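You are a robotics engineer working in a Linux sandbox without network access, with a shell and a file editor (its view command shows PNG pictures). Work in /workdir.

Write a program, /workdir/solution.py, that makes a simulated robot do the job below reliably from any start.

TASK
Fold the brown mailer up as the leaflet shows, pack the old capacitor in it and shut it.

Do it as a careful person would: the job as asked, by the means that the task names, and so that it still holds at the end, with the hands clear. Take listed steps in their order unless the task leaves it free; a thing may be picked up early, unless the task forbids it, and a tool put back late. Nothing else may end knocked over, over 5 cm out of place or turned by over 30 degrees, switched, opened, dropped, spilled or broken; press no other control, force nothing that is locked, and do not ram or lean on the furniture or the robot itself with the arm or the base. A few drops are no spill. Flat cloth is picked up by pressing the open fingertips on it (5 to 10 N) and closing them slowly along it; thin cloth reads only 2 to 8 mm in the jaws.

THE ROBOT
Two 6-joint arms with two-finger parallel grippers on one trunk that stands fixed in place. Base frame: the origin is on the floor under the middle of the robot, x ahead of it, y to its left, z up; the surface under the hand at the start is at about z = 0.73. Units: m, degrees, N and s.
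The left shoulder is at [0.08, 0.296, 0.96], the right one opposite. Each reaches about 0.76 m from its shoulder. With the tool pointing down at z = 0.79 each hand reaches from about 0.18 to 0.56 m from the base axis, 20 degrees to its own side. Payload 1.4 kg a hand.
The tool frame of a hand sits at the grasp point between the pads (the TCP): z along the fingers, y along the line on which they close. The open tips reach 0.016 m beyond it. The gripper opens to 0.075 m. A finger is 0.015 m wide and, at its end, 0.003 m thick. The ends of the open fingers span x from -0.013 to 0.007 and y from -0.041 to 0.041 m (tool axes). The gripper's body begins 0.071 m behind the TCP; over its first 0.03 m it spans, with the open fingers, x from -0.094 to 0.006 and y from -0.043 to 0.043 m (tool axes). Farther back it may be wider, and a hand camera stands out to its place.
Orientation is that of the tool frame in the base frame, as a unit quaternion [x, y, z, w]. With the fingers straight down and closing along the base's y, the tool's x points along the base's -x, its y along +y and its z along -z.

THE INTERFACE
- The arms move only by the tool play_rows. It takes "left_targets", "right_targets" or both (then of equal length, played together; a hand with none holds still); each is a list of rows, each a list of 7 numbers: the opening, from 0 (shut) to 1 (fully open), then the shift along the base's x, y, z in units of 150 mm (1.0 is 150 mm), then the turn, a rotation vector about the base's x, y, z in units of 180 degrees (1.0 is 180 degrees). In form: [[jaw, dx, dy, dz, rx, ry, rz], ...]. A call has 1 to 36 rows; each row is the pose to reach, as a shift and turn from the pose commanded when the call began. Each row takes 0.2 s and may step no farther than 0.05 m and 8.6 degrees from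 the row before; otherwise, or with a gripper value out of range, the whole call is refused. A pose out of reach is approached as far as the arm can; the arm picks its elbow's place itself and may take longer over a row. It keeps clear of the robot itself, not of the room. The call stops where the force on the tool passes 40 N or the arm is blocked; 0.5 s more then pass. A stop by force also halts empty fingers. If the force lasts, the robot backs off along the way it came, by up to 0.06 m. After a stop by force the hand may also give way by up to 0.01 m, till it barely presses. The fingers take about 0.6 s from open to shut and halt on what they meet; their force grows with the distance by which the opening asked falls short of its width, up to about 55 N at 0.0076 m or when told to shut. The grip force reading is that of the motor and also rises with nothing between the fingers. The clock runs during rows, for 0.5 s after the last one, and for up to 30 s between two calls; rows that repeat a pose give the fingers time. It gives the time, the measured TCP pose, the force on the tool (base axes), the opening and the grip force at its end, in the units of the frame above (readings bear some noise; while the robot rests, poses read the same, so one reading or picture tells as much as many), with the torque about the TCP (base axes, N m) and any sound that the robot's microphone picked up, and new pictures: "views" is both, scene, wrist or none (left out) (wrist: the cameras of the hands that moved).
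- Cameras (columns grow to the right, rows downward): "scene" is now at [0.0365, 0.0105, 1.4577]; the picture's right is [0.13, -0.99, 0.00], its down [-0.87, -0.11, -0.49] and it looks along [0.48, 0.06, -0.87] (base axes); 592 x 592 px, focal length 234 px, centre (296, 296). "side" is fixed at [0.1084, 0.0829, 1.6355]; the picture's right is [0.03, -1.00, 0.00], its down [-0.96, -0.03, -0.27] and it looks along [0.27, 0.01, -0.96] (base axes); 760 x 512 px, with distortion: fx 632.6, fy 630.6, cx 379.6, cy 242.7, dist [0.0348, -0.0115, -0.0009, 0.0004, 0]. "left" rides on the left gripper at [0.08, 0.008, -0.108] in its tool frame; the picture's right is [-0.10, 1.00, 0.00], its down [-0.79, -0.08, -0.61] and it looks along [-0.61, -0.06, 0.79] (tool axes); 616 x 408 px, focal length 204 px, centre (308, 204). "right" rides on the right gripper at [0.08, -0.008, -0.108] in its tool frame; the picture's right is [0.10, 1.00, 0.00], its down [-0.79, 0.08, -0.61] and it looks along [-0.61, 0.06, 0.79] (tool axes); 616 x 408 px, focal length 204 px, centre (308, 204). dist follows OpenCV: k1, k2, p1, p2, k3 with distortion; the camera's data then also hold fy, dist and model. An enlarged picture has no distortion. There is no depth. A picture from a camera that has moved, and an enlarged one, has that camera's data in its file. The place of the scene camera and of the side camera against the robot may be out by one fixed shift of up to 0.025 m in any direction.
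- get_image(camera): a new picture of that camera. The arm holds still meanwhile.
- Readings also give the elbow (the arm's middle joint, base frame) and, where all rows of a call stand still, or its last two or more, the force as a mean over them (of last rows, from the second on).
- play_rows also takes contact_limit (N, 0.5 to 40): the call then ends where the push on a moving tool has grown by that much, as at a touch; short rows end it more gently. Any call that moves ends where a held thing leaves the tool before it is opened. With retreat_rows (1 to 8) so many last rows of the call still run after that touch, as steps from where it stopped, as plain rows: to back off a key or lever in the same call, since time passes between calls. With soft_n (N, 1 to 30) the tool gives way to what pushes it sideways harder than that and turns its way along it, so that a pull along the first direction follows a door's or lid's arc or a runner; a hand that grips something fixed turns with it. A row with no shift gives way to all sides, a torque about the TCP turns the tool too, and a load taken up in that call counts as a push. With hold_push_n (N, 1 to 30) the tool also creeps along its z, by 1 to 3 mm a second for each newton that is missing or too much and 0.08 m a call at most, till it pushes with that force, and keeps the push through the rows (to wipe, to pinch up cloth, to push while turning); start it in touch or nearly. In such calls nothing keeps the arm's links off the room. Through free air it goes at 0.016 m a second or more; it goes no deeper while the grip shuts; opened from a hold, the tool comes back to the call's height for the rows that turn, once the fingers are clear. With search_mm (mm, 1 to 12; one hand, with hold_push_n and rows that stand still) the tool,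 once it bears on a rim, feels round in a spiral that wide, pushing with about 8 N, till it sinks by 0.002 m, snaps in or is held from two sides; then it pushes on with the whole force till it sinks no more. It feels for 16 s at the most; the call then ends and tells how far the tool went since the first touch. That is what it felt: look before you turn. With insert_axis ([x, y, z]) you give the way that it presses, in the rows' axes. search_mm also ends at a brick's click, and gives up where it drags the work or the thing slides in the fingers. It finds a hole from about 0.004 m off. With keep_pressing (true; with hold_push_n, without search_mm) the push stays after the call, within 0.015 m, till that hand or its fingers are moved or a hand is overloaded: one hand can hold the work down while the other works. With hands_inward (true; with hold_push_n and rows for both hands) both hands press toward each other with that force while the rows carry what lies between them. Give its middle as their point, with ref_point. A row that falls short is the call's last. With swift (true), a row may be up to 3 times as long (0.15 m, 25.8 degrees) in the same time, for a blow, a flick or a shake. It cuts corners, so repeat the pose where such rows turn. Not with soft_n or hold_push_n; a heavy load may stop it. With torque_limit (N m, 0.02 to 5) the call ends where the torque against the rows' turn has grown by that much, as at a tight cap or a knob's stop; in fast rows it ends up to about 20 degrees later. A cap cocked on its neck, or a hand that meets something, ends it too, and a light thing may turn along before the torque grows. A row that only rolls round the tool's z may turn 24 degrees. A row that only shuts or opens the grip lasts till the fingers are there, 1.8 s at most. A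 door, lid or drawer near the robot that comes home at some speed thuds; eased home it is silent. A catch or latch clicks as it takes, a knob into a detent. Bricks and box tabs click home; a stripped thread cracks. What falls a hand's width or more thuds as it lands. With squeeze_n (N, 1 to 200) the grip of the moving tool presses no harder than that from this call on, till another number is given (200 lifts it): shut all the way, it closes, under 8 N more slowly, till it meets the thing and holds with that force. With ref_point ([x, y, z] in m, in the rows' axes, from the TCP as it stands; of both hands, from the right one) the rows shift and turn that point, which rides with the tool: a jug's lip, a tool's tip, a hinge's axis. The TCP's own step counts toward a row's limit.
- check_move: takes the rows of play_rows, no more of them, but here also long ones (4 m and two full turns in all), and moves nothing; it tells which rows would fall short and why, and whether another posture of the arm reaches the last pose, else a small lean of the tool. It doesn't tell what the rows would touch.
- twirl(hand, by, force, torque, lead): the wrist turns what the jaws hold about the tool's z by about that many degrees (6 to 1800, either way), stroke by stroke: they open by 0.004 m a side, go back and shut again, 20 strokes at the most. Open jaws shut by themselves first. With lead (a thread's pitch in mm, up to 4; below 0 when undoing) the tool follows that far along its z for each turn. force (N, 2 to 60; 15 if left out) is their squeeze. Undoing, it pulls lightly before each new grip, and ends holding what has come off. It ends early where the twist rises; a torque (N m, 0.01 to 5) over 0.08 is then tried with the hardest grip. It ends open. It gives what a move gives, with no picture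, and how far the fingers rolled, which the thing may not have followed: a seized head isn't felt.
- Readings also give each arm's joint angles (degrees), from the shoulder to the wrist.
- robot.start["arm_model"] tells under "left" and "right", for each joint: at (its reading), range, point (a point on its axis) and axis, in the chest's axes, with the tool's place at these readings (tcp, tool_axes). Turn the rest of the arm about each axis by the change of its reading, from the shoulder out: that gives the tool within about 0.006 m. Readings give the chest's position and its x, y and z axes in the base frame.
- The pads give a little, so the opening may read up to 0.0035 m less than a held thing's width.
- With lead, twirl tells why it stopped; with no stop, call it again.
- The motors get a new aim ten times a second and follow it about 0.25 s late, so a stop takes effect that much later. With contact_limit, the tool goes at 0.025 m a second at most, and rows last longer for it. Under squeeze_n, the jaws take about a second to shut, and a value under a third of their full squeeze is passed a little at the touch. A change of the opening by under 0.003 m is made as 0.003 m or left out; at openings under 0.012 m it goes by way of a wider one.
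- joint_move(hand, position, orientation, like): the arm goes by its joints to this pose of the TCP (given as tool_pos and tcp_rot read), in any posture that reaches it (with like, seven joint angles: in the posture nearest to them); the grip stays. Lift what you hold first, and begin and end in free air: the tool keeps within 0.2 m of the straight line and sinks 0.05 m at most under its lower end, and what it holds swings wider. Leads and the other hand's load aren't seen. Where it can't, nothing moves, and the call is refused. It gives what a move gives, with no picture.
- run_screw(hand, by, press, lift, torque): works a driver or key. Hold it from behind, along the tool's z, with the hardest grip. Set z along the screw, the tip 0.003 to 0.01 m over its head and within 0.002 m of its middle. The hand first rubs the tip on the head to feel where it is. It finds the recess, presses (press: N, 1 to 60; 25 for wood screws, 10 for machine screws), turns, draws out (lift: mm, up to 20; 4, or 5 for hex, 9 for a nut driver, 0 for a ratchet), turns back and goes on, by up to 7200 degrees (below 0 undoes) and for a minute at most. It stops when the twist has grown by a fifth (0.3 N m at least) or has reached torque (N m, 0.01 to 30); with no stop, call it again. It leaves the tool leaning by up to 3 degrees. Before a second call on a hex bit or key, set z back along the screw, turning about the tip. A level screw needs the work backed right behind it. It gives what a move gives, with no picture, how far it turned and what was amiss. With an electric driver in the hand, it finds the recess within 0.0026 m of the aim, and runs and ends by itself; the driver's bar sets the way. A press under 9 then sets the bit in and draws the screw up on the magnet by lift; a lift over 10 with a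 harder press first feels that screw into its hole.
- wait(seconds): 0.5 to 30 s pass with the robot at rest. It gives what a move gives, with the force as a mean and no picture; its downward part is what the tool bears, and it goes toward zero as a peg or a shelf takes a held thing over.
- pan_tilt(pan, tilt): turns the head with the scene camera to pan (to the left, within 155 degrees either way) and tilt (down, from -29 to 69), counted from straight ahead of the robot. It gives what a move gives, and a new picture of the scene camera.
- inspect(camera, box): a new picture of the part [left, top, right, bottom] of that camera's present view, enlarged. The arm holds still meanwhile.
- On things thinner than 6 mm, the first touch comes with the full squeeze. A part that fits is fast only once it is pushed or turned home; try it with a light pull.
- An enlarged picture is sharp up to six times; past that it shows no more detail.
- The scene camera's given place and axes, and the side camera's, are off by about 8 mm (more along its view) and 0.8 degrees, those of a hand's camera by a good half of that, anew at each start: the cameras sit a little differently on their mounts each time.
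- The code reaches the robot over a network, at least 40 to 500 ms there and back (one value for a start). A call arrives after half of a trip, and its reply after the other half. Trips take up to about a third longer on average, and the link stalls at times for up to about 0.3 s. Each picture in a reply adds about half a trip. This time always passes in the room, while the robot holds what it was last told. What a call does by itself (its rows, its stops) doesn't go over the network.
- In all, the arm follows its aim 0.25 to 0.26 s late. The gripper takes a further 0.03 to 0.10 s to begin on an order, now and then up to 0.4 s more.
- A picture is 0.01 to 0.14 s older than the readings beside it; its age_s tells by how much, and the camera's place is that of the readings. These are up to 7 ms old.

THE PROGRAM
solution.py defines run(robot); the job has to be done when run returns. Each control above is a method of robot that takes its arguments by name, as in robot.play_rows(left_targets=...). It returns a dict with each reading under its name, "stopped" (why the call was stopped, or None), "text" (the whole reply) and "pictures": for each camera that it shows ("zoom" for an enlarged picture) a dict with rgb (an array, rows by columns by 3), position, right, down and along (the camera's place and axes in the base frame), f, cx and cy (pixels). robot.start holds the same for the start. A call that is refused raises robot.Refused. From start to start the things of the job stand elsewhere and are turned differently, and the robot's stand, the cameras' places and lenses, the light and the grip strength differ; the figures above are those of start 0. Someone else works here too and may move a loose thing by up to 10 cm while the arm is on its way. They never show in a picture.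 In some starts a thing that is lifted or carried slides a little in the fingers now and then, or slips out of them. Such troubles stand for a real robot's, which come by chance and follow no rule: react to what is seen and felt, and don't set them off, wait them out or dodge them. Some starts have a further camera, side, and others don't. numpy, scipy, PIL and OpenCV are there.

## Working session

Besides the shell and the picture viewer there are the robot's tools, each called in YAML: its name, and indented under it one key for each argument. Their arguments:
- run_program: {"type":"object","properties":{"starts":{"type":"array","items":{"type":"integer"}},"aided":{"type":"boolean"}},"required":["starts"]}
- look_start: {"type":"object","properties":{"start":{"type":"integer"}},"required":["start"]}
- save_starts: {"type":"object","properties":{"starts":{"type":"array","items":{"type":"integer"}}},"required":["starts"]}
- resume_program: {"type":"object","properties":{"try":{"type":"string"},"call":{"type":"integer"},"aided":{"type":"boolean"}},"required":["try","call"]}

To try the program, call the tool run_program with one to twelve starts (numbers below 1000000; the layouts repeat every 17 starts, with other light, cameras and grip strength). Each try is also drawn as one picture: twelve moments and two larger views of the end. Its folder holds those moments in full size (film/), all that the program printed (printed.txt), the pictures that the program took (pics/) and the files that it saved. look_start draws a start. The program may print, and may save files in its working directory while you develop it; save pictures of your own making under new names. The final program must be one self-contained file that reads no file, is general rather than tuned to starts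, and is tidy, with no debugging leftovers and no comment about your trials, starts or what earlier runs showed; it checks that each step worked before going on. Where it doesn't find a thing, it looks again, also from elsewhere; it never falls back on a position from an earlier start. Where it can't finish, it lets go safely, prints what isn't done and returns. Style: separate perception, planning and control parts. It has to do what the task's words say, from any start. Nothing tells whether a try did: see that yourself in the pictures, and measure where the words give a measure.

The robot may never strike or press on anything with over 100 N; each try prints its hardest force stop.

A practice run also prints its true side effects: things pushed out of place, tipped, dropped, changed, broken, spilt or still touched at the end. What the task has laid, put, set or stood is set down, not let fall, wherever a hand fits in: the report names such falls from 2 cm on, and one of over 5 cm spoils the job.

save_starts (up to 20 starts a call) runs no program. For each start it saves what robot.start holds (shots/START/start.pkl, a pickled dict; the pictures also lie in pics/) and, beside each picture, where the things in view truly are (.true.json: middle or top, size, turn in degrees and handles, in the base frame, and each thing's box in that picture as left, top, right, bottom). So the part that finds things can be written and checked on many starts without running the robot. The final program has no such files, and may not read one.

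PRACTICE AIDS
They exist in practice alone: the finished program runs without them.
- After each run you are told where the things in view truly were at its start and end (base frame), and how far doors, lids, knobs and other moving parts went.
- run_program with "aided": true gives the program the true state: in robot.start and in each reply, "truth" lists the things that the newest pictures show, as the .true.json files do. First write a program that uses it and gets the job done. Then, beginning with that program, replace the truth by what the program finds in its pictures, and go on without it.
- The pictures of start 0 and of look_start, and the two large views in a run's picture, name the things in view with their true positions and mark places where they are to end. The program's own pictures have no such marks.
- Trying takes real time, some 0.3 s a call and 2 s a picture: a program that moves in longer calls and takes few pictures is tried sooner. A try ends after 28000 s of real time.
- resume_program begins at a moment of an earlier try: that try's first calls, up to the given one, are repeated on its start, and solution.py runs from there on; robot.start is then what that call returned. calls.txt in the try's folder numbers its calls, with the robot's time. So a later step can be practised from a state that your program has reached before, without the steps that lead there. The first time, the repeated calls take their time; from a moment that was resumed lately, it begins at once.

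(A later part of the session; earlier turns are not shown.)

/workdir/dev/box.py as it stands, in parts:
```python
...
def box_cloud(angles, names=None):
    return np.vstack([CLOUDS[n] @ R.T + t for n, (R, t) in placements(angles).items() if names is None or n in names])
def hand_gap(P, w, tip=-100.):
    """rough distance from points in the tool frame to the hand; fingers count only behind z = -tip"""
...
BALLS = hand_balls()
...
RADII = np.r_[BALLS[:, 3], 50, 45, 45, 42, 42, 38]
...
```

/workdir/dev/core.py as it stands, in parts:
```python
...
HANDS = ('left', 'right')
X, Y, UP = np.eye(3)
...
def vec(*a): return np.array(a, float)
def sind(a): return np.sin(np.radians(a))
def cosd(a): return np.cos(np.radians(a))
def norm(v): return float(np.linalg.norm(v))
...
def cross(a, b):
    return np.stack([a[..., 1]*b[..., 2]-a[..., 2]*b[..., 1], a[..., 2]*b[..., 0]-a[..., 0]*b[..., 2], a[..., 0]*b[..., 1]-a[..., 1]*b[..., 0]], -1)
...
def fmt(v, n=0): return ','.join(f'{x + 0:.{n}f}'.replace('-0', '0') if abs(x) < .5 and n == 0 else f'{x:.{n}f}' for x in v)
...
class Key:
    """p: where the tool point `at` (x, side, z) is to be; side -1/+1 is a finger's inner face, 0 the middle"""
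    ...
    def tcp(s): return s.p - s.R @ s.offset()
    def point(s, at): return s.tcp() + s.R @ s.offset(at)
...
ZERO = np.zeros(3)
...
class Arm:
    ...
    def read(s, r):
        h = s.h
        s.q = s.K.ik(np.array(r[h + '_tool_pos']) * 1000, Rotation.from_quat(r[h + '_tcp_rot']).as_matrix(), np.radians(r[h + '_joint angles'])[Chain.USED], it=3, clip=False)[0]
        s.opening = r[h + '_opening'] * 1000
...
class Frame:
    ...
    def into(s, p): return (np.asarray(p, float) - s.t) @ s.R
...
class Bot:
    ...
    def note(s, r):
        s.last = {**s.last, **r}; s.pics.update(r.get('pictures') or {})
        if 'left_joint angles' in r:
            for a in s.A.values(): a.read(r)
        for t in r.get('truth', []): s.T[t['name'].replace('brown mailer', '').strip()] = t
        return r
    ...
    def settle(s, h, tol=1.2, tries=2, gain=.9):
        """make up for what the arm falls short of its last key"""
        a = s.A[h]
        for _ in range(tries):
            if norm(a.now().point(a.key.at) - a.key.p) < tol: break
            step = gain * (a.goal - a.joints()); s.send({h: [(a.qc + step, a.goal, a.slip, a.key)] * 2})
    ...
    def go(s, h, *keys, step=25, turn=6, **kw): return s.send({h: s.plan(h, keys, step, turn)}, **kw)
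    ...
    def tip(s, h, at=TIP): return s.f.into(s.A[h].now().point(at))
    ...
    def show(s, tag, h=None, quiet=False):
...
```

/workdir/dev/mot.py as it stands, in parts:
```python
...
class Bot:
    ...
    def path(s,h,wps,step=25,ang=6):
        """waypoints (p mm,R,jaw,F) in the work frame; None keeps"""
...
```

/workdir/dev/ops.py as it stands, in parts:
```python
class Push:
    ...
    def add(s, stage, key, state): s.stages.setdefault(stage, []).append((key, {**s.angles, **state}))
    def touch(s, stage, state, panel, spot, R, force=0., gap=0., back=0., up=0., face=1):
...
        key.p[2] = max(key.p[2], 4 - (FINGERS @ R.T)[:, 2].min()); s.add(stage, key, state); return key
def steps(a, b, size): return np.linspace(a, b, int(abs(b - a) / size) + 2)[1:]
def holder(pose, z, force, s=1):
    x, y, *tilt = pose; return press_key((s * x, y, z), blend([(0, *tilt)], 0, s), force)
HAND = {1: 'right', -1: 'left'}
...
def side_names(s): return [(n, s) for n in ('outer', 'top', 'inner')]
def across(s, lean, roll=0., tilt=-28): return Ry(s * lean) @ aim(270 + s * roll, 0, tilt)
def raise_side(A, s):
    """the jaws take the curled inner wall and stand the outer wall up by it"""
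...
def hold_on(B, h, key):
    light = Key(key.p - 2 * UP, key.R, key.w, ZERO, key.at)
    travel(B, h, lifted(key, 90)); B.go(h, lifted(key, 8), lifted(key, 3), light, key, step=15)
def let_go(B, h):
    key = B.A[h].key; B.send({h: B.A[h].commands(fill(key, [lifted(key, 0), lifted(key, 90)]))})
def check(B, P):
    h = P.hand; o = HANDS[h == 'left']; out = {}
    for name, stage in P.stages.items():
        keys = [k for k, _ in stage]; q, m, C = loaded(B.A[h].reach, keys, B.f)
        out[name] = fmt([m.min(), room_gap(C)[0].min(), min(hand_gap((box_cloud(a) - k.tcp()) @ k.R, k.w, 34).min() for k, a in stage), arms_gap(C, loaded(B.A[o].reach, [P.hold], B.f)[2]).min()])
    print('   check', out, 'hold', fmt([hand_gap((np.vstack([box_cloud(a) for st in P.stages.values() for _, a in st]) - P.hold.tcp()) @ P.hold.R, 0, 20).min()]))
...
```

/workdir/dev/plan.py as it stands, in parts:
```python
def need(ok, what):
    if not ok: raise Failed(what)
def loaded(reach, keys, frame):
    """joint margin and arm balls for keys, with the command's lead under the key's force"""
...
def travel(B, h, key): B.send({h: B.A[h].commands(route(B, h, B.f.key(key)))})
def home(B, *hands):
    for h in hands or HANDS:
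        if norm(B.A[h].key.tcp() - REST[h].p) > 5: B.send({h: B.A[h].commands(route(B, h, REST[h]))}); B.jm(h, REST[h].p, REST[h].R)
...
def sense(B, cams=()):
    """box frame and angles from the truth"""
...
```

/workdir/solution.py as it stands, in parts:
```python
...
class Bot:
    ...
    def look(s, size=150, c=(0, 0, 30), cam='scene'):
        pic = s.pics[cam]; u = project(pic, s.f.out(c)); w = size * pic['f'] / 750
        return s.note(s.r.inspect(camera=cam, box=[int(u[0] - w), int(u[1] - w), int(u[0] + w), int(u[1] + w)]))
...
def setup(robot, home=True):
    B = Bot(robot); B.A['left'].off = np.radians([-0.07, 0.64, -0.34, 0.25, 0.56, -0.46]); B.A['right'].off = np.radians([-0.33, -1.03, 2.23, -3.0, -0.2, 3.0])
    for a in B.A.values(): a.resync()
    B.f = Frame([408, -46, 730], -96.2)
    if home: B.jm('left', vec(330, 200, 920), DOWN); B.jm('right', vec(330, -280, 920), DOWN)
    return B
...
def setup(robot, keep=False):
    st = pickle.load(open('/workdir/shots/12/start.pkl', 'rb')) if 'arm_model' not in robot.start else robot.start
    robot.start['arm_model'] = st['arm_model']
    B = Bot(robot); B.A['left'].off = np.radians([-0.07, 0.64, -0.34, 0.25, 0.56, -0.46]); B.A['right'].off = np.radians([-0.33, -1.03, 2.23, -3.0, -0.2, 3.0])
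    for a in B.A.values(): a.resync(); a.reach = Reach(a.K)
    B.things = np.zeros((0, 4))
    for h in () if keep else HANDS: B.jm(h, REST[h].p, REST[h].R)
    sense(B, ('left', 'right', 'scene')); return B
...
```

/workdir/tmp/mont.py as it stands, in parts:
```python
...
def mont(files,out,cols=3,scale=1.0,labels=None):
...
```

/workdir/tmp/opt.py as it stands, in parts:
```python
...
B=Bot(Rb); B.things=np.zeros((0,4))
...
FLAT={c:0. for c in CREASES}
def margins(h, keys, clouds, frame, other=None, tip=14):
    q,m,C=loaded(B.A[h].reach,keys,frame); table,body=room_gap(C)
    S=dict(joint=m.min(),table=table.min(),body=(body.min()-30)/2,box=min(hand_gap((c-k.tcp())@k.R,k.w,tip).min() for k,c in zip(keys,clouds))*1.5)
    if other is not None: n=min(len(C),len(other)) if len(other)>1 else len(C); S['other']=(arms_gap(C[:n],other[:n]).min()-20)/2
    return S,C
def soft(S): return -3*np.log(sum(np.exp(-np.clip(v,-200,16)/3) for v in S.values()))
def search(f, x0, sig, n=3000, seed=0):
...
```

```bash
cd /workdir && cat dev/ops.py dev/e1.py tmp/chk.py mk.sh v.sh; ls runs | tail -12
```

```text
class Push:
    """one hand (hold) presses the box on the table, the other goes through the stages; a stage is a list of (key, box angles)"""
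    def __init__(s, hand, hold, angles): s.hand = hand; s.hold = hold; s.angles = angles; s.stages = {}
    def add(s, stage, key, state): s.stages.setdefault(stage, []).append((key, {**s.angles, **state}))
    def touch(s, stage, state, panel, spot, R, force=0., gap=0., back=0., up=0., face=1):
        key = touch({**s.angles, **state}, panel, spot, R, force, gap, face); key.p = key.p - back * R[:, 2] + up * UP
        key.p[2] = max(key.p[2], 4 - (FINGERS @ R.T)[:, 2].min()); s.add(stage, key, state); return key
def steps(a, b, size): return np.linspace(a, b, int(abs(b - a) / size) + 2)[1:]
def holder(pose, z, force, s=1):
    x, y, *tilt = pose; return press_key((s * x, y, z), blend([(0, *tilt)], 0, s), force)
HAND = {1: 'right', -1: 'left'}
TILTS = {
 'back': dict(knots=[(0, 325, 43, 33), (90, 310, 23, 36), (155, 300, 24, 33)], hold=(-135, -19, 305, -12, -46)),
 'back ear': dict(knots=[(0, 230, 32, -24), (90, 269, 29, -43), (150, 255, 24, -50)], hold=(-34, -7, 175, -32, -6)),
 'front ear': dict(knots=[(0, 346, 26, -16), (90, 232, 27, -31), (150, 193, 28, 7)], hold=(-48, 17, 276, -10, -36)),
 'side': dict(knots=[(0, 270, 32, -20), (90, 270, 24, -30), (180, 270, 26, -30)], hold=(-38, 2, 276, -15, -31)),
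 'wing': dict(knots=[(0, 267, 44, -4), (90, 275, 32, -33), (150, 276, 29, -54)], hold=(-30, -2, 197, -28, -40)),
 'tuck': dict(knots=[(0, 270, 11, -22), (45, 267, 10, -30), (72, 250, 5, -27)], hold=(-95, -27, 181, -40, -11))}
def raise_back(A, goal, T=TILTS['back']):
    """a fingertip under the tuck swings the lid up, slides down it onto the back wall and bends that over"""
    P = Push('right', holder(T['hold'], 3, 15), A); a = A['back']; rest = sprung(goal)
    def at(stage, t, lid, panel, y, force=0., slide=0., **kw):
        state = {'back': t, 'lid': lid, 'tuck': A['tuck'] + 3.3 * force * (panel == 'tuck')}; k = P.touch(stage, state, panel, (-45, y), blend(T['knots'], t), force, **kw)
        k.F = k.F - slide * force * placements({**A, **state})[panel][0][:, 1]; return k
    out = lifted(at('push', a, A['lid'], 'tuck', 242), 24, Y)
    P.add('in', lifted(out, 60, UP), {}); P.add('in', lifted(out, 8, UP), {}); P.add('in', out, {})
    for t in [a] + list(steps(a, max(a + 5, 62), 12)): at('push', t, min(14, A['lid'] + t - a), 'tuck', 242, 2.3 * min(1, .5 + (t - a) / 30))
    for t, lid, y, force in ((76, 12, 206, 3), (88, 9, 165, 3.4), (100, 8, 135, 4), (112, 5, 114, 5.3)): at('push', max(a + 5, t), lid, 'lid', y, force, .55)
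    for t, lid, y, force, slide in ((124, 3, 99, 7, .55), (140, 3, 96, 8, .2), (goal, 1.7 * (145 - goal), 96, 10, 0)): at('push', t, lid, 'back', y, force, slide)
    for t in steps(goal, rest + 8, 20): at('out', t, 3, 'back', 96, 6 * (t - rest) / (goal - rest))
    at('out', rest, 4, 'back', 96, gap=18); at('out', rest, 4, 'back', 96, gap=25, back=70)
    return P
def flap_push(A, name, goal, T=None):
    """a fingertip swings an ear or a wing round its upright crease"""
    kind, s = name; T = T or TILTS[kind]; a = A[name]; rest = sprung(goal) + 3
    spot, force, give, z = {'back ear': ((128, 79), 2, 0, 3), 'front ear': ((128, -79), 2, 0, 3), 'wing': ((114, 166), 4, 12, 35)}[kind]
    P = Push(HAND[s], holder(T['hold'], z, 12, s), A)
    def at(stage, t, load=0., **kw):
        P.touch(stage, {name: t, 'lid': A['lid'] + give * load * cosd(t)}, name, (s * spot[0], spot[1]), blend(T['knots'], t, s), force * load, **kw)
    at('in', a, gap=12, back=65); at('in', a, gap=12); at('in', a)
    for t in steps(a, goal, 15): at('push', t, min(1, .4 + (t - a) / 40))
    for t in steps(goal, rest, 20): at('out', t, .8 * (t - rest) / (goal - rest))
    at('out', rest, gap=12); at('out', rest, gap=12, back=65)
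    return P
def nudge_back(A, s=1, T=TILTS['wing']):
    """a fingertip behind a wing sets the back wall upright"""
    P = Push(HAND[s], holder((-38, 0, 276, -15, -31), 3, 12, s), A); R = blend(T['knots'], 0, s); a = A['back']
    def at(stage, t, force=0., **kw): P.touch(stage, {'back': t}, ('wing', s), (s * 108, 166), R, force, **kw)
    at('in', a, gap=12, back=65); at('in', a, gap=12); at('push', a); at('push', (a + 96) / 2, 1.); at('push', 96, 1.5)
    at('out', 86); at('out', 85, gap=15); at('out', 85, gap=15, back=65)
    return P
def side_hold(s): return holder((-44, 2, 276, -19, -31), 3, 16, s)
def side_names(s): return [(n, s) for n in ('outer', 'top', 'inner')]
def across(s, lean, roll=0., tilt=-28): return Ry(s * lean) @ aim(270 + s * roll, 0, tilt)
def raise_side(A, s):
    """the jaws take the curled inner wall and stand the outer wall up by it"""
    P = Push(HAND[s], side_hold(s), A); outer, top, inner = side_names(s); a = A[outer]; curl = A[top] + A[inner]; first = max(55, a + curl + 15)
    def at(stage, o, slope, force=0., w=0.):
        state = {outer: o, inner: slope - o - A[top]}; Q, t = placements({**A, **state})[inner]
        key = Key(t + Q @ vec(s * 176, -8, 0), across(s, 90 - slope, 0, -20), w, force * vec(-s * sind(o), 0, cosd(o)), TIP, ZERO); P.add(stage, key, state); return key
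    Q, t = placements(A)[inner]; edge = t + Q @ vec(s * 204, -8, 0); R = across(s, 90 - first, 0, -20)
    low = vec(edge[0] + s * 10, -8, max(6, edge[2] - 22)); ready = Key(low + OPEN / 2 * vec(-s * sind(first), 0, cosd(first)), R, OPEN, ZERO, TIP, ZERO)
    for up in (70, 10, 0): P.add('in', lifted(ready, up, UP), {})
    for _ in range(3): at('pinch', a, first)
    for o in steps(a, 93, 15): at('push', o, first + (100 - first) * (o - a) / (93 - a), 2.6)
    at('out', 70, (150 + curl) / 2, 1); at('out', 50, 50 + curl); P.add('out', lifted(at('out', 50, 50 + curl, w=30), 55), {outer: 48})
    return P
def roll_side(A, s):
    """the inner finger rolls the side over the ears, the jaws squeeze it, and the outer finger swings onto its ridge to press the tabs home"""
    P = Push(HAND[s], side_hold(s), A); outer, top, inner = side_names(s); a = A[outer]; side = -s * np.sign(across(s, 0)[0, 1]); y = -10
    curl = A[inner]; firm = min(curl / .6 + 11, curl + 35); r = np.clip(38 - .3 * curl, 22, 32)
    def at(stage, o, t, i, lean, force=0., w=30., **kw):
        k = P.touch(stage, {outer: o, top: t, inner: i}, inner, (s * (151 + r), y), across(s, lean), force, **kw); k.w = w; k.at = (0, side, 16)
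    def jaws(stage, x, z, w, F=(0, 0), lean=0., roll=0., bend=(45, 125), bite=0.):
        key = Key(vec(s * x, y, z), across(s, lean, roll), w, vec(s * F[0], 0, F[1]), (6 * (roll > 0), side, 16), ZERO, bite)
        P.add(stage, key, {outer: 90, top: bend[0], inner: bend[1]}); return key
    for gap, back in ((10, 50), (10, 0), (2, 0)): at('in', a, A[top], curl, 26, gap=gap, back=back)
    for o in steps(a, 90, 15): u = (o - a) / (90 - a); at('push', o, A[top] + 7 * u, curl + (firm - curl) * .7 * u, 26, u * 85 / r)
    for i in steps(curl + (firm - curl) * .7, max(98, firm + 5), 12): at('roll', 90, A[top] + 10, i, 22, 105 / r, np.interp(i, (40, 65), (36, 56)))
    jaws('roll', 64, 40, 36, (1.5, -2), 4, bend=(15, 120)); jaws('roll', 72, 32, 25, (1, -1), -2, bend=(15, 135))
    for _ in range(4): jaws('squeeze', 84, 32, 11, (0, -1), -3, bite=11)
    jaws('turn', 84.5, 34, 12, (3, 0), -3); jaws('turn', 84.5, 38, 24, (5, 0), -3); jaws('turn', 84.5, 40, 50, (5, 0), -3)
    for roll in (20, 40, 60, 81): last = jaws('turn', 84.5, 41, 50, (5, 0), -3, roll)
    spot = last.point((0, -side, 16)); lever = last.p - spot
    for z, force in ((57, 0), (55, 8), (54, 16), (53, 25), (53, 25)):
        F = vec(s * 5, 0, 0); P.add('press', Key(vec(*spot[:2], z), last.R, 50., F - force * UP, (0, -side, 16), cross(lever, F)), {outer: 90, top: 90, inner: 90})
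    for x, z in ((0, 54), (-8, 64), (-8, 125)): P.add('out', Key(vec(spot[0] + s * x, spot[1] - .4 * (z - 54), z), last.R, 50., ZERO, (0, -side, 16), ZERO), {outer: 90, top: 90, inner: 90})
    return P
def tuck_in(A, T=TILTS['tuck']):
    """a fingertip on the tuck brings the lid down and steers the tuck in behind the front wall"""
    P = Push('right', holder(T['hold'], 54, 16), A); a, b = A['lid'], A['tuck']
    def at(stage, lid, tuck, force=0., **kw):
        k = P.touch(stage, {'lid': lid, 'tuck': tuck}, 'tuck', (10, 241), blend(T['knots'], lid), force, **kw)
        if tuck > 75: k.F = force * vec(0, sind(lid), -cosd(lid))
    at('in', a, b, gap=12, back=50); at('in', a, b, gap=12); at('in', a, b)
    for lid, tuck, force in ((a + 12, b + 6, 2), (35, b + 14, 3.5), (48, 80, 6.5), (53, 96, 9), (56, 112, 10.5)): at('push', max(a, lid), max(b, tuck), force)
    for lid, tuck in ((62, 112), (68, 108), (73, 103)): at('enter', lid, tuck, 9.5)
    at('out', 73, 100, 0, gap=4); at('out', 73, 100, 0, gap=4, back=70)
    return P
def hold_on(B, h, key):
    light = Key(key.p - 2 * UP, key.R, key.w, ZERO, key.at)
    travel(B, h, lifted(key, 90)); B.go(h, lifted(key, 8), lifted(key, 3), light, key, step=15)
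def let_go(B, h):
    key = B.A[h].key; B.send({h: B.A[h].commands(fill(key, [lifted(key, 0), lifted(key, 90)]))})
def check(B, P):
    h = P.hand; o = HANDS[h == 'left']; out = {}
    for name, stage in P.stages.items():
        keys = [k for k, _ in stage]; q, m, C = loaded(B.A[h].reach, keys, B.f)
        out[name] = fmt([m.min(), room_gap(C)[0].min(), min(hand_gap((box_cloud(a) - k.tcp()) @ k.R, k.w, 34).min() for k, a in stage), arms_gap(C, loaded(B.A[o].reach, [P.hold], B.f)[2]).min()])
    print('   check', out, 'hold', fmt([hand_gap((np.vstack([box_cloud(a) for st in P.stages.values() for _, a in st]) - P.hold.tcp()) @ P.hold.R, 0, 20).min()]))
SQUEEZE = {'pinch': 20, 'squeeze': 45}
def perform(B, P, tag='', each=0, held=False, keep=False):
    h = P.hand; o = HANDS[h == 'left']; check(B, P)
    if not held: home(B, h); hold_on(B, o, P.hold)
    travel(B, h, P.stages['in'][0][0])
    for name in sorted(P.stages, key=lambda n: n != 'in'):
        keys = [k for k, _ in P.stages[name]]; n = each if each and name not in ('in', 'out', 'push', 'squeeze', 'pinch') else len(keys)
        for i in range(0, len(keys), n):
            r = B.go(h, *keys[i:i + n], step=12, **({'squeeze_n': SQUEEZE[name]} if name in SQUEEZE else {}))
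            if i + n < len(keys): B.show(f'   {i + n}', h)
        if name in ('in', 'push'): B.settle(h)
        if name != 'out': B.show(f' {tag} {name}', h)
    B.angles = P.stages['out'][-1][1]
    if not keep: home(B, h)
    if o and not keep: let_go(B, o); home(B, o)
    sense(B); B.show(tag + ' done')
def run(robot):
    B=setup(robot); B.angles.update(back=83,tuck=21); B.show('start')
    for s in (1,-1):
        P=raise_side(B.angles,s); perform(B,P,'raise',keep=True)
        perform(B,roll_side(B.angles,s),'roll',3,True); B.look(170)
exec(open('/workdir/tmp/opt.py').read()); exec(open('/workdir/dev/ops.py').read())
def both(**k): return {(n.replace('_',' '),s):v for n,v in k.items() for s in (1,-1)}
B.f=Frame([416,11,730],-89)
A={**FLAT,'front':87,'back':66,'tuck':21,**both(back_ear=82,front_ear=86,inner=23)}
A['back']=82; check(B,raise_side(A,-1)); A.update({('top',1):7,('inner',1):42}); check(B,raise_side(A,1)); A['outer',1]=48; check(B,roll_side(A,1)); A['outer',-1]=48;check(B,roll_side(A,-1))
for P in (raise_side({**A,('outer',-1):0},-1),roll_side(A,1)):
  for n,st in P.stages.items(): print(n,' '.join(fmt(k.p)+f'/{k.w:.0f}' for k,a in st))
#!/bin/bash
cd /workdir; for f in "$@"; do cat dev/$f.py; done > solution.py
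#!/bin/bash
# v.sh cols scale idx...   montage of the newest run's pictures (idx into sorted non-start pictures)
cd /workdir; rm -f tmp/a.png; python3 - "$@" <<'P'
import sys,glob,os;sys.path.insert(0,'tmp');from mont import mont
d=os.environ.get('RUN') or sorted(glob.glob('runs/*'),key=os.path.getmtime)[-1]
F=[f for f in sorted(glob.glob(d+'/pics/*.png'),key=lambda f:int(os.path.basename(f).split('_')[0])) if '/000_' not in f]
print(d,len(F))
I=[int(a) for a in sys.argv[3:]] or range(len(F))
mont([F[i] for i in I],'tmp/a.png',int(sys.argv[1]),float(sys.argv[2]))
P
042_start12
043_start12
044_start12
045_start12
046_start12
047_start12
048_start12
049_start12
050_start12
051_start12
052_start12
053_start12
```

```bash
cd /workdir && cat runs/053_start12/printed.txt | cut -c1-200; ls runs/053_start12 runs/053_start12/film; cat tmp/opt.py; cat tmp/mont.py
```

```text
unseen ['front wall', 'back wall', 'lid']
start | lbe=81 lfe=85 liw=23 rbe=83 rfe=87 riw=40 rwt=8 tf=21 @588
   check {'in': '46,92,19,195', 'pinch': '46,80,2,193', 'push': '26,101,2,64', 'out': '30,141,2,90'} hold 15
 raise in p 163,-10,35 e -1,-2,-2 F 0,0,0 w 75 | bw=83 fw=80 @603
 raise pinch p 162,-11,23 e -1,-3,-1 F -1,1,-2 w 40 |  @605
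 raise push p 83,-5,84 e -2,3,1 F 1,1,-2 |  @611
raise done |  @616
   check {'in': '38,109,12,181', 'push': '43,107,17,113', 'roll': '36,85,4,63', 'squeeze': '37,84,5,66', 'turn': '31,86,5,14', 'press': '9,99,4,9', 'out': '46,100,5,8'} hold 3
 roll in p 136,-9,72 e 0,1,0 F -1,1,-2 w 30 |  @623
 roll push p 67,-9,64 e 0,1,-5 F 1,-1,2 w 30 |  @627
   3 p 86,-29,29 e 21,-19,-24 F -1,1,-1 w 56 |  @629
 roll roll p 82,-16,26 e 10,-6,-6 F 0,1,-1 w 25 | rfe=74 @631
 roll squeeze p 90,-15,27 e 6,-5,-5 F 1,1,-1 w 3 | rfe=92 @633
   3 p 120,-20,29 e 36,-10,-11 F 0,0,1 w 50 | rfe=42 @634
   6 p 125,-22,38 e 40,-12,-3 F 0,0,1 w 50 | rfe=44 @638
 roll turn p 124,-19,41 e 40,-9,0 F 0,0,0 w 50 |  @639
   3 p 130,-1,23 e 45,-35,-31 F 1,-1,-9 w 49 | fw=55 rfe=0 @641
 roll press p 132,-1,24 e 47,-35,-29 F 2,-3,-18 w 48 |  @643
roll done | bw=65 fw=69 rfe=26 @660
   check {'in': '36,72,19,215', 'pinch': '37,67,2,208', 'push': '28,90,2,65', 'out': '36,136,2,120'} hold 11
 raise in p -178,-11,26 e 1,-3,-2 F 0,0,0 w 75 |  @675
 raise pinch p -168,-11,20 e -2,-3,-2 F 2,1,-3 w 43 | liw=26 lwt=2 @677
 raise push p -85,-6,87 e 1,2,3 F 3,0,-4 w 2 | lbe=95 lfe=96 liw=10 low=93 lwt=-2 @683
raise done | lbe=81 lfe=85 liw=22 low=49 lwt=0 @688
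   check {'in': '35,108,6,192', 'push': '39,122,10,117', 'roll': '38,85,5,63', 'squeeze': '39,84,5,66', 'turn': '33,86,5,14', 'press': '10,99,4,9', 'out': '46,100,5,8'} hold 11
 roll in p -147,-6,77 e 1,4,4 F 2,1,-3 w 30 |  @695
 roll push p -72,-13,81 e 0,-3,-3 F 1,0,0 w 30 | lbe=95 lfe=96 liw=36 low=92 lwt=7 @700
   3 p -58,-13,66 e 3,-3,-1 F 1,1,-5 w 55 | lbe=97 lfe=98 liw=66 lwt=14 @702
   6 p -62,-10,41 e 2,0,1 F -2,0,-3 w 36 | lbe=89 lfe=89 liw=116 low=90 lwt=9 @704
 roll roll p -63,-11,40 e 9,-1,8 F -2,2,-4 w 30 | lbe=91 lfe=92 liw=117 @705
 roll squeeze p -66,-9,40 e 18,1,8 F -2,2,-4 w 28 | low=91 lwt=14 @707
   3 p -70,-6,48 e 14,4,8 F -6,0,-1 w 51 | lbe=89 lfe=89 liw=115 low=90 lwt=11 @708
   6 p -74,-10,48 e 11,0,7 F -6,2,-1 w 50 |  @712
  NOTE ['the left forearm leant on something, up to 5 N']
 roll turn p -75,-6,51 e 10,4,10 F -6,1,-1 w 50 |  @713
  NOTE ['the left forearm leant on something, up to 15 N']
   3 p -57,42,59 e 29,7,5 F -7,-4,-7 w 50 | lwt=13 @715
  NOTE ['the left forearm leant on something, up to 13 N']
 roll press p -51,34,43 e 34,0,-10 F -7,-5,-12 w 49 | lwt=18 @717
  NOTE ['the left forearm leant on something, up to 7 N']
roll done | lbe=81 lfe=85 liw=68 low=52 lwt=6 @734
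runs/053_start12:
calls.txt
film
film.png
pics
printed.txt
solution.py

runs/053_start12/film:
00_584s.png
01_584s.png
02_589s.png
03_589s.png
04_616s.png
05_650s.png
06_660s.png
07_688s.png
08_725s.png
09_725s.png
10_734s.png
11_735s.png
import pickle,sys,time,numpy as np
for f in ('core','box','plan','crease','push'): exec(open(f'/workdir/dev/{f}.py').read())
st=pickle.load(open('/workdir/shots/12/start.pkl','rb'))
class Rb: start=st
B=Bot(Rb); B.things=np.zeros((0,4))
for a in B.A.values(): a.reach=Reach(a.K)
FLAT={c:0. for c in CREASES}
def margins(h, keys, clouds, frame, other=None, tip=14):
    q,m,C=loaded(B.A[h].reach,keys,frame); table,body=room_gap(C)
    S=dict(joint=m.min(),table=table.min(),body=(body.min()-30)/2,box=min(hand_gap((c-k.tcp())@k.R,k.w,tip).min() for k,c in zip(keys,clouds))*1.5)
    if other is not None: n=min(len(C),len(other)) if len(other)>1 else len(C); S['other']=(arms_gap(C[:n],other[:n]).min()-20)/2
    return S,C
def soft(S): return -3*np.log(sum(np.exp(-np.clip(v,-200,16)/3) for v in S.values()))
def search(f, x0, sig, n=3000, seed=0):
    rng=np.random.default_rng(seed); N=len(x0); lam=24; mu=12; w=np.log(mu+.5)-np.log(np.arange(1,mu+1)); w/=w.sum(); me=1/(w@w)
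    cc=4/(N+4); cs=(me+2)/(N+me+5); c1=2/((N+1.3)**2+me); cm=min(1-c1,2*(me-2+1/me)/((N+2)**2+me)); ds=1+cs
    m=np.zeros(N); C=np.eye(N); pc=np.zeros(N); ps=np.zeros(N); s=1.; x0=np.array(x0,float); sig=np.array(sig,float); best=(-1e9,x0)
    for g in range(n//lam):
        D,V=np.linalg.eigh(C); D=np.sqrt(np.maximum(D,1e-12)); Z=rng.normal(size=(lam,N)); Yv=(Z*D)@V.T
        v=np.array([f(x0+sig*(m+s*y))[0]-.04*((m+s*y)**2).sum() for y in Yv]); o=np.argsort(-v)[:mu]
        if v[o[0]]>best[0]: best=(v[o[0]],x0+sig*(m+s*Yv[o[0]]))
        y=w@Yv[o]; m=m+s*y; ps=(1-cs)*ps+np.sqrt(cs*(2-cs)*me)*(V@(w@Z[o])); pc=(1-cc)*pc+np.sqrt(cc*(2-cc)*me)*y
        C=(1-c1-cm)*C+c1*np.outer(pc,pc)+cm*(Yv[o].T*w)@Yv[o]; s*=np.exp(cs/ds*(np.linalg.norm(ps)/np.sqrt(N)-1))
    x=best[1].round(); v,S=f(x); return round(float(v),1),x.astype(int).tolist(),{k:round(float(u)) for k,u in S.items()}
def worst(*SS): return {k:min(S[k] for S in SS) for k in SS[0]}
import sys,cv2,numpy as np
def mont(files,out,cols=3,scale=1.0,labels=None):
    ims=[]
    for i,f in enumerate(files):
        im=cv2.imread(f) if isinstance(f,str) else f
        im=cv2.resize(im,None,fx=scale,fy=scale,interpolation=cv2.INTER_AREA if scale<1 else cv2.INTER_CUBIC)
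        lab=labels[i] if labels else (f.split('/')[-1] if isinstance(f,str) else str(i))
        cv2.putText(im,lab,(4,16),cv2.FONT_HERSHEY_SIMPLEX,0.5,(0,255,255),1)
        ims.append(im)
    h=max(i.shape[0] for i in ims);w=max(i.shape[1] for i in ims)
    rows=(len(ims)+cols-1)//cols
    M=np.zeros((h*rows,w*cols,3),np.uint8)
    for k,im in enumerate(ims):
        r,c=divmod(k,cols);M[r*h:r*h+im.shape[0],c*w:c*w+im.shape[1]]=im
    cv2.imwrite(out,M)
if __name__=='__main__':
    mont(sys.argv[4:],sys.argv[1],int(sys.argv[2]),float(sys.argv[3]))
```

```bash
cd /workdir && for r in 049 050 051 052; do echo == $r; grep -n "iw=\|wt=" runs/${r}_start12/printed.txt | cut -c1-150; done; python3 - <<'P'
import json,glob
f=sorted(glob.glob('/workdir/shots/12/pics/*.true.json'))
for g in f:
    d=json.load(open(g))
    for t in (d if isinstance(d,list) else d.get('things',d)):
        if isinstance(t,dict) and ('wall top' in t['name'] or 'inner' in t['name']): print(t); 
    break
P
```

```text
== 049
2:start | fw=87 lbe=81 lfe=85 liw=23 rbe=83 rfe=87 riw=40 rwt=8 @550
9:   2 p -194,-8,7 e -3,-3,0 F 3,2,-3 | liw=25 @601
10:   4 p -157,-5,65 e 8,0,6 F 2,1,-1 | liw=42 low=26 lwt=10 @603
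11:   6 p -116,-6,91 e 8,-1,4 F 1,0,-1 | liw=41 low=56 @605
12: side push p -75,-3,93 e 4,2,2 F 1,2,-3 | bw=81 lbe=88 lfe=88 liw=37 low=85 lwt=8 @609
13:   2 p -57,-8,85 e 9,-3,1 F 1,0,-4 w 30 | liw=48 low=90 lwt=12 @610
14:   4 p -51,-11,68 e 6,-6,-3 F -1,0,-3 w 56 | liw=72 low=87 lwt=14 @611
15:   6 p -60,-13,49 e -7,-8,-9 F 0,1,-5 w 56 | lbe=87 lfe=86 liw=108 low=78 lwt=11 @612
16: side roll p -58,-12,44 e -4,-7,-7 F 1,3,-6 w 56 | lfe=97 liw=110 low=84 @616
17:   2 p -82,-10,28 e 8,-5,2 F 0,4,-10 w 25 | fw=83 lbe=90 lfe=90 liw=133 low=90 lwt=16 @618
18: side squeeze p -88,-10,27 e 2,-5,5 F 1,5,-12 w 12 | liw=127 lwt=43 @619
19:side done | lbe=81 lfe=85 liw=71 low=51 lwt=22 @633
21: side in p 207,-6,20 e -1,-1,-1 F -1,1,-1 | liw=80 low=47 @648
22:   2 p 176,-8,25 e -4,-3,2 F -1,0,1 | riw=43 row=2 @650
23:   4 p 131,-7,75 e -17,-2,8 F -1,1,-1 | riw=40 row=0 @652
31:side done | liw=71 rfe=87 @681
== 050
2:start | lbe=81 lfe=85 liw=23 rbe=83 rfe=87 riw=40 rwt=8 tf=21 @588
5: flat push p 192,-11,2 e 2,-6,-4 F 0,0,-3 | riw=-0 rwt=0 @607
6:flat done | riw=14 rwt=4 @611
9: raise push p 75,-4,86 e 0,1,-2 F 1,0,1 | riw=23 row=14 @626
12: roll in p 140,-2,55 e -1,3,3 F 0,0,1 w 36 | riw=27 row=18 rwt=8 @638
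13:   1 p 124,-5,62 e 0,0,-1 F -1,0,0 w 36 | riw=33 row=25 rwt=10 @639
14:   2 p 111,-5,67 e 3,0,-1 F -3,1,-2 w 36 | riw=46 row=30 rwt=14 @640
15: roll push p 91,-5,71 e 1,0,1 F -3,0,-1 w 36 | riw=67 row=40 rwt=18 @644
16:   1 p 86,-5,73 e -2,0,4 F -4,1,-5 w 36 | riw=69 row=44 @645
17:   2 p 77,-4,72 e -9,1,4 F -5,0,-6 w 36 | riw=80 row=49 rwt=21 @646
18:   3 p 74,-9,64 e -10,-4,-4 F -4,-1,-6 w 36 | riw=101 row=41 @647
19:   4 p 89,-23,41 e 9,-18,-23 F -2,-2,-4 w 36 | fw=82 rfe=73 riw=118 row=14 rwt=18 @648
20:   5 p 93,-29,32 e 17,-24,-26 F -1,-1,-5 w 36 | rfe=67 row=7 rwt=16 @649
21: roll top p 95,-33,24 e 20,-28,-27 F -1,-1,-3 w 36 | fw=79 riw=122 row=4 @650
22:   1 p 94,-32,21 e 17,-27,-21 F 0,0,-4 w 26 | rfe=75 riw=137 @652
23:   2 p 92,-27,15 e 14,-22,-15 F -1,2,-3 w 22 | fw=81 rfe=78 riw=150 @653
24: roll wipe p 87,-17,15 e 9,-12,-7 F -1,1,-2 w 19 | riw=154 row=8 @655
25:   1 p 92,-12,18 e 2,-7,-4 F 0,0,1 w 2 | rfe=90 riw=96 row=12 rwt=7 @656
26:   2 p 92,-12,18 e 2,-7,-4 F 0,0,1 w 3 | riw=86 @657
32: raise push p -69,-5,86 e 3,0,0 F 0,0,-1 | bw=81 lbe=90 lfe=90 liw=39 low=90 lwt=8 @694
33:raise done | lfe=85 liw=24 low=48 lwt=1 @699
38: roll push p -91,-5,70 e 1,0,0 F 1,0,0 w 36 | lbe=90 lfe=90 liw=26 low=90 lwt=4 @711
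39:   1 p -88,-6,71 e 2,-1,2 F 4,1,-4 w 36 | lfe=92 liw=30 lwt=7 @712
40:   2 p -79,-6,70 e 8,-1,1 F 5,1,-6 w 36 | lbe=105 lfe=107 liw=39 low=93 lwt=11 @713
41:   3 p -75,-6,68 e 10,-1,0 F 5,0,-7 w 36 | lbe=106 lfe=108 liw=48 lwt=18 @714
42:   4 p -70,-6,62 e 10,-1,-2 F 1,-2,-7 w 36 | lwt=38 @715
43:   5 p -71,-14,48 e 6,-9,-11 F -2,-1,-6 w 36 | lbe=88 lfe=89 liw=56 low=86 lwt=70 @716
44: roll top p -70,-19,38 e 5,-14,-14 F -2,-1,-4 w 36 | liw=75 low=88 @718
45:   1 p -73,-20,29 e 4,-15,-13 F -2,0,-4 w 27 | liw=88 lwt=67 @719
46:   2 p -73,-18,23 e 5,-13,-7 F -1,3,-5 w 23 | liw=93 @720
47: roll wipe p -77,-16,20 e 1,-11,-2 F 0,4,-5 w 19 | liw=101 lwt=64 @721
48:   1 p -85,-16,19 e 5,-11,-3 F 0,2,-1 w 12 | lbe=90 liw=111 low=90 @723
49:   2 p -87,-15,19 e 3,-10,-3 F 0,2,0 w 9 | liw=116 @724
52:roll done | lbe=81 lfe=85 liw=65 low=53 lwt=36 @741
== 051
2:start | bw=81 fw=80 lfe=85 liw=24 low=48 rbe=83 rfe=87 riw=86 row=12 rwt=7 @701
5: roll push p -89,-6,73 e 2,-1,4 F 4,3,-6 w 36 | lbe=90 lfe=90 liw=26 low=90 lwt=4 @713
6:   1 p -86,-6,74 e 4,-1,4 F 5,2,-6 w 36 | liw=30 lwt=6 @714
7:   2 p -81,-7,73 e 7,-2,4 F 6,1,-6 w 36 | lbe=96 lfe=96 liw=37 lwt=9 @715
8:   3 p -75,-10,69 e 9,-5,2 F 6,0,-8 w 36 | lbe=103 lfe=104 liw=46 low=92 lwt=14 @716
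9:   4 p -74,-9,66 e 7,-4,2 F 4,1,-11 w 36 | bw=79 lbe=97 lfe=99 liw=60 lwt=16 @717
10: roll top p -80,-9,53 e -3,-4,-7 F 1,0,-10 w 27 | lbe=88 lfe=88 liw=114 low=86 @718
11: roll crimp p -82,-9,47 e -2,-4,-1 F 0,1,-8 w 15 | liw=132 low=90 lwt=13 @720
12:   1 p -76,-13,43 e 1,-8,0 F 1,3,-9 w 22 | liw=128 lwt=11 @722
13:   2 p -73,-12,37 e 4,-7,4 F -1,1,-3 w 22 | liw=132 lwt=13 @723
15: roll squeeze p -76,-11,35 e 9,-6,5 F -1,2,-3 w 20 | lwt=18 @726
16:   1 p -80,-8,36 e 5,-3,7 F -2,1,-6 w 14 | liw=127 lwt=37 tf=21 @734
17:   2 p -85,-8,36 e 0,-3,7 F -4,-1,-5 w 11 | bw=81 liw=124 lwt=54 @736
18:   3 p -83,-9,35 e 2,-4,8 F -4,-1,-3 w 12 | liw=121 lwt=59 @736
21:roll done | lbe=81 lfe=85 liw=77 low=52 lwt=30 @748
== 052
2:start | lbe=81 lfe=85 liw=77 low=52 lwt=30 rbe=83 rfe=87 riw=86 row=13 rwt=7 tf=21 @751
5: seat push p -91,-13,59 e -1,0,-1 F -1,0,0 | liw=83 low=48 @773
6:   1 p -78,-16,58 e 11,-4,-3 F 1,0,-5 | lbe=91 liw=84 low=56 lwt=33 @774
7:   2 p -60,-16,53 e 29,-4,-7 F 1,-1,-5 | bw=86 lbe=131 liw=83 low=75 @775
12:seat done | bw=81 lbe=85 lfe=81 liw=77 low=51 lwt=31 row=10 @797
{'name': 'brown mailer left wall top', 'centre': [0.424, 0.101, 0.731], 'moves': 'turns', 'axis': [0.99, -0.11, 0.0], 'pivot': [0.424, 0.098, 0.731], 'now': 0.0, 'shut_open': [90.0, 0.0], 'box': [334, 141, 344, 194]}
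{'name': 'brown mailer left inner wall', 'centre': [0.427, 0.129, 0.731], 'handles': [[0.429, 0.147, 0.731]], 'moves': 'turns', 'axis': [0.99, -0.11, 0.0], 'pivot': [0.424, 0.105, 0.731], 'now': 0.0, 'shut_open': [90.0, 0.0], 'box': [338, 141, 374, 194]}
{'name': 'brown mailer right inner wall', 'centre': [0.389, -0.221, 0.731], 'handles': [[0.387, -0.238, 0.731]], 'moves': 'turns', 'axis': [-0.99, 0.11, 0.0], 'pivot': [0.391, -0.196, 0.731], 'now': 0.0, 'shut_open': [90.0, 0.0], 'box': [126, 141, 180, 193]}
{'name': 'brown mailer right wall top', 'centre': [0.392, -0.193, 0.731], 'moves': 'turns', 'axis': [-0.99, 0.11, 0.0], 'pivot': [0.392, -0.189, 0.731], 'now': 0.0, 'shut_open': [90.0, 0.0], 'box': [156, 141, 184, 194]}
```

```bash
cd /workdir
python3 - <<'P'
import re
s=open('dev/ops.py').read()
a=s.index('def side_hold'); b=s.index('def side_names')
s=s[:a]+"SIDE=dict(hold=(-35, 2, 276, -30, -31),tilt=-38,y=-6)\ndef side_hold(s): return holder(SIDE['hold'], 3, 16, s)\n"+s[b:]
a=s.index('def roll_side'); b=s.index('def tuck_in')
s=s[:a]+'''class RollSide(Push):
    """the inner finger rolls the side over the ears and holds it there, while the outer finger swings onto the ridge and presses the tabs home"""
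    W = 50.; R = 24; CREASE = vec(91, 0, 58)
    def __init__(s, A, side):
        super().__init__(HAND[side], side_hold(side), A); s.s = side; outer, top, inner = s.names = side_names(side)
        s.at = (6, -side * np.sign(across(side, 0)[0, 1]), 16); a = A[outer]; curl = A[inner]; firm = curl + .7 * min(curl * .67 + 11, 35)
        def at(stage, o, t, i, lean, force=0., **kw):
            k = s.touch(stage, {outer: o, top: t, inner: i}, inner, (side * (151 + s.R), SIDE['y'] + 5), across(side, lean), force, **kw)
            k.w = s.W; k.at = (0,) + s.at[1:]
        for gap, back in ((10, 50), (10, 0), (2, 0)): at('in', a, A[top], curl, 26, gap=gap, back=back)
        for o in steps(a, 90, 15): u = (o - a) / (90 - a); at('push', o, A[top] + 7 * u, curl + (firm - curl) * u, 26, u * 3.3)
        for i in steps(firm, max(90, firm + 5), 12): at('roll', 90, A[top] + 10, i, 22, 4.2)
        for slope in (205, 225, 245, 270): s.add('wipe', s.wipe(slope, 8), {outer: 90, top: 20, inner: slope - 110})
        s.finish(85)
    def wipe(s, slope, force):
        along = vec(cosd(slope), 0, sind(slope)); normal = cross(along, Y); u = np.clip((slope - 190) / 70, 0, 1); m = vec(s.s, 1, 1)
        p = s.CREASE + s.R * along - 1.5 * normal + SIDE['y'] * Y
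        return Key(p * m, across(s.s, 20 - 27 * u, 0, -28 + u * (SIDE['tilt'] + 28)), s.W, (force * normal + 1.5 * (1 - u) * along) * m, s.at, ZERO)
    def finish(s, wall):
        """the last stages, once the finger has found the wall at x = wall"""
        for stage in ('turn', 'press', 'out'): s.stages.pop(stage, None)
        shut = dict(zip(s.names, (90, 90, 90))); F = 6 * s.s * X; tip = (6, -s.at[1], 16)
        for roll in (0, 26, 52, 78): last = Key(vec(s.s * wall, SIDE['y'], 38), across(s.s, -7, roll, SIDE['tilt']), s.W, F, s.at, ZERO); s.add('turn', last, shut)
        spot = last.point(tip); lever = last.p - spot
        for z, force in ((58, 3), (56, 10), (55, 17), (54, 24), (54, 24)):
            s.add('press', Key(vec(*spot[:2], z), last.R, s.W, F - force * UP, tip, cross(lever, F)), shut)
        for x, z in ((0, 54), (-8, 64), (-8, 125)): s.add('out', Key(vec(spot[0] + s.s * x, spot[1] - .5 * (z - 54), z), last.R, s.W, ZERO, tip, ZERO), shut)
    def do_wipe(s, B):
        force = 5; was = 0
        for _ in range(10):
            p = B.tip(s.hand, s.at) * vec(s.s, 1, 1); d = p - s.CREASE; slope = np.degrees(np.arctan2(d[2], d[0])) % 360
            if slope - was < 8:
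                if p[0] > 79 or force > 11: break
                force += 1.5
            was = slope; B.go(s.hand, *[s.wipe(min(slope + 22, 270), force)] * 2, step=12); B.show(f'   {slope:.0f} {force}', s.hand)
        need(p[0] > 76, 'the inner wall does not come down'); s.finish(p[0])
'''+s[b:]
a=s.index("SQUEEZE = ")
s=s[:a]+'''def shut_jaws(B, h, most=8):
    for _ in range(5):
        if B.A[h].opening < most: return
        B.note(B.r.wait(seconds=.5))
def perform(B, P, tag='', each=0, held=False, keep=False):
    h = P.hand; o = HANDS[h == 'left']; check(B, P)
    if not held: home(B, h); hold_on(B, o, P.hold)
    travel(B, h, P.stages['in'][0][0])
    for name in sorted(P.stages, key=lambda n: n != 'in'):
        if name == 'wipe': P.do_wipe(B); continue
        keys = [k for k, _ in P.stages[name]]; n = each if each and name in ('turn', 'press') else len(keys)
        for i in range(0, len(keys), n):
            r = B.go(h, *keys[i:i + n], step=12, **({'squeeze_n': 20} if name == 'pinch' else {}))
            if i + n < len(keys): B.show(f'   {i + n}', h)
        if name == 'pinch': shut_jaws(B, h)
        if name in ('in', 'push'): B.settle(h)
        if name != 'out': B.show(f' {tag} {name}', h)
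    B.angles = P.stages['out'][-1][1]
    if not keep: home(B, h)
    if o and not keep: let_go(B, o); home(B, o)
    sense(B); B.show(tag + ' done')
'''
open('dev/ops.py','w').write(s)
P
cat > tmp/o4.py <<'E'
exec(open('/workdir/tmp/opt.py').read()); exec(open('/workdir/dev/ops.py').read())
def both(**k): return {(n.replace('_',' '),s):v for n,v in k.items() for s in (1,-1)}
B.f=Frame([float(sys.argv[1]),0,730],-90)
A={**FLAT,'front':87,'back':83,'tuck':21,**both(back_ear=85,front_ear=86,inner=23),('outer',1):48,('outer',-1):90,('top',-1):90,('inner',-1):90}
cloud=box_cloud(A)
def f(x):
    SIDE.update(hold=tuple(x[:5]),tilt=x[5],y=x[6]); P=RollSide(A,1)
    st=P.stages; L=[st['roll'][-1],st['wipe'][1],st['wipe'][-1],st['turn'][-2],st['turn'][-1],st['press'][-1],st['out'][-1]]
    S0,C0=margins('left',[P.hold],[cloud],B.f,None,20); S1,_=margins('right',[k for k,a in L],[cloud]*len(L),B.f,C0,400)
    S1['box']=min(hand_gap((box_cloud(a,['front','back','lid',('wing',1),'tuck'])-k.tcp())@k.R,k.w).min() for k,a in L[2:])*1.0
    S1['other']+=5
    S={**{'h'+k:v for k,v in S0.items()},**S1}; return soft(S)-max(0,x[5]+36)-max(0,-x[0]-62),S
print(search(f,[-35,2,276,-30,-31,-38,-6],[10,10,20,8,8,3,5],900))
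E
time python3 tmp/o4.py 420
```

```text
(-0.6, [-21, -8, 275, -33, -18, -36, -4], {'hjoint': 25, 'htable': 53, 'hbody': 44, 'hbox': 4, 'joint': 10, 'table': 72, 'body': 35, 'box': 7, 'other': 1})
real	0m6.070s
user	0m6.159s
sys	0m0.036s
```

```bash
cd /workdir && cat >> tmp/o4.py <<'E'
P=RollSide(A,1); C0=loaded(B.A['left'].reach,[P.hold],B.f)[2][0]
for n,i in (('roll',-1),('wipe',1),('wipe',-1),('turn',-2),('turn',-1),('press',-1),('out',-1)):
    k=P.stages[n][i][0]; q,m,C=loaded(B.A['right'].reach,[k],B.f); D=np.linalg.norm(C[0][:,None]-C0,axis=-1)-RADII[:,None]-RADII
    a,b=np.unravel_index(D.argmin(),D.shape); print(n,i,round(D.min()),a,b,fmt(B.f.into(C[0][a])),'|',fmt(B.f.into(C0[b])),'q',fmt(q[0]),round(m[0]))
print(len(BALLS))
E
python3 tmp/o4.py 420; python3 - <<'P'
import cv2,sys
sys.path.insert(0,'/workdir/tmp');from mont import mont
mont(['/workdir/runs/053_start12/film/08_725s.png','/workdir/runs/053_start12/film/05_650s.png'],'/workdir/tmp/a.png',2,1.0)
P
```

```text
(-0.6, [-21, -8, 275, -33, -18, -36, -4], {'hjoint': 25, 'htable': 53, 'hbody': 44, 'hbox': 4, 'joint': 10, 'table': 72, 'body': 35, 'box': 7, 'other': 1})
roll -1 118 8 6 95,-40,151 | -50,-30,107 q 24,26,126,-6,84,32 42
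wipe 1 95 8 6 76,-46,136 | -50,-30,107 q 31,27,123,-1,101,30 33
wipe -1 89 8 6 71,-53,123 | -50,-30,107 q 36,29,121,2,115,27 34
turn -2 24 2 6 -1,-26,138 | -50,-30,107 q 42,35,111,9,118,-19 33
turn -1 13 2 6 -11,-56,115 | -50,-30,107 q 45,37,110,10,119,-41 32
press -1 11 1 6 -6,-30,121 | -50,-30,107 q 45,39,110,7,119,-41 10
out -1 48 17 6 3,-54,173 | -50,-30,107 q 50,27,111,22,121,-36 37
18
```

View /workdir/tmp/a.png

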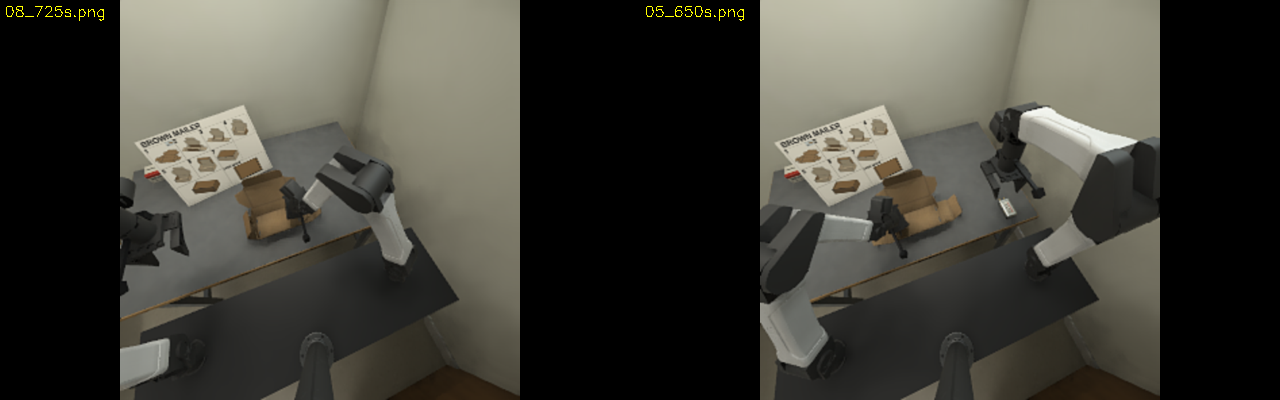

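```bash
cd /workdir && sed -i "s/^SIDE=dict.*/SIDE=dict(hold=(-23, -8, 275, -32, -19),tilt=-36,y=-4)/" dev/ops.py && cat > dev/e1.py <<'E'
def run(robot):
    B=setup(robot); B.angles.update(back=83,tuck=21); B.show('start')
    for s in (-1,1):
        P=raise_side(B.angles,s); perform(B,P,'raise',keep=True)
        perform(B,RollSide(B.angles,s),'roll',2,True); B.look(170)
E
./mk.sh core box plan crease push acts ops e1; python3 -c "
import ast;ast.parse(open('solution.py').read())"
```

```text
(no output)
```

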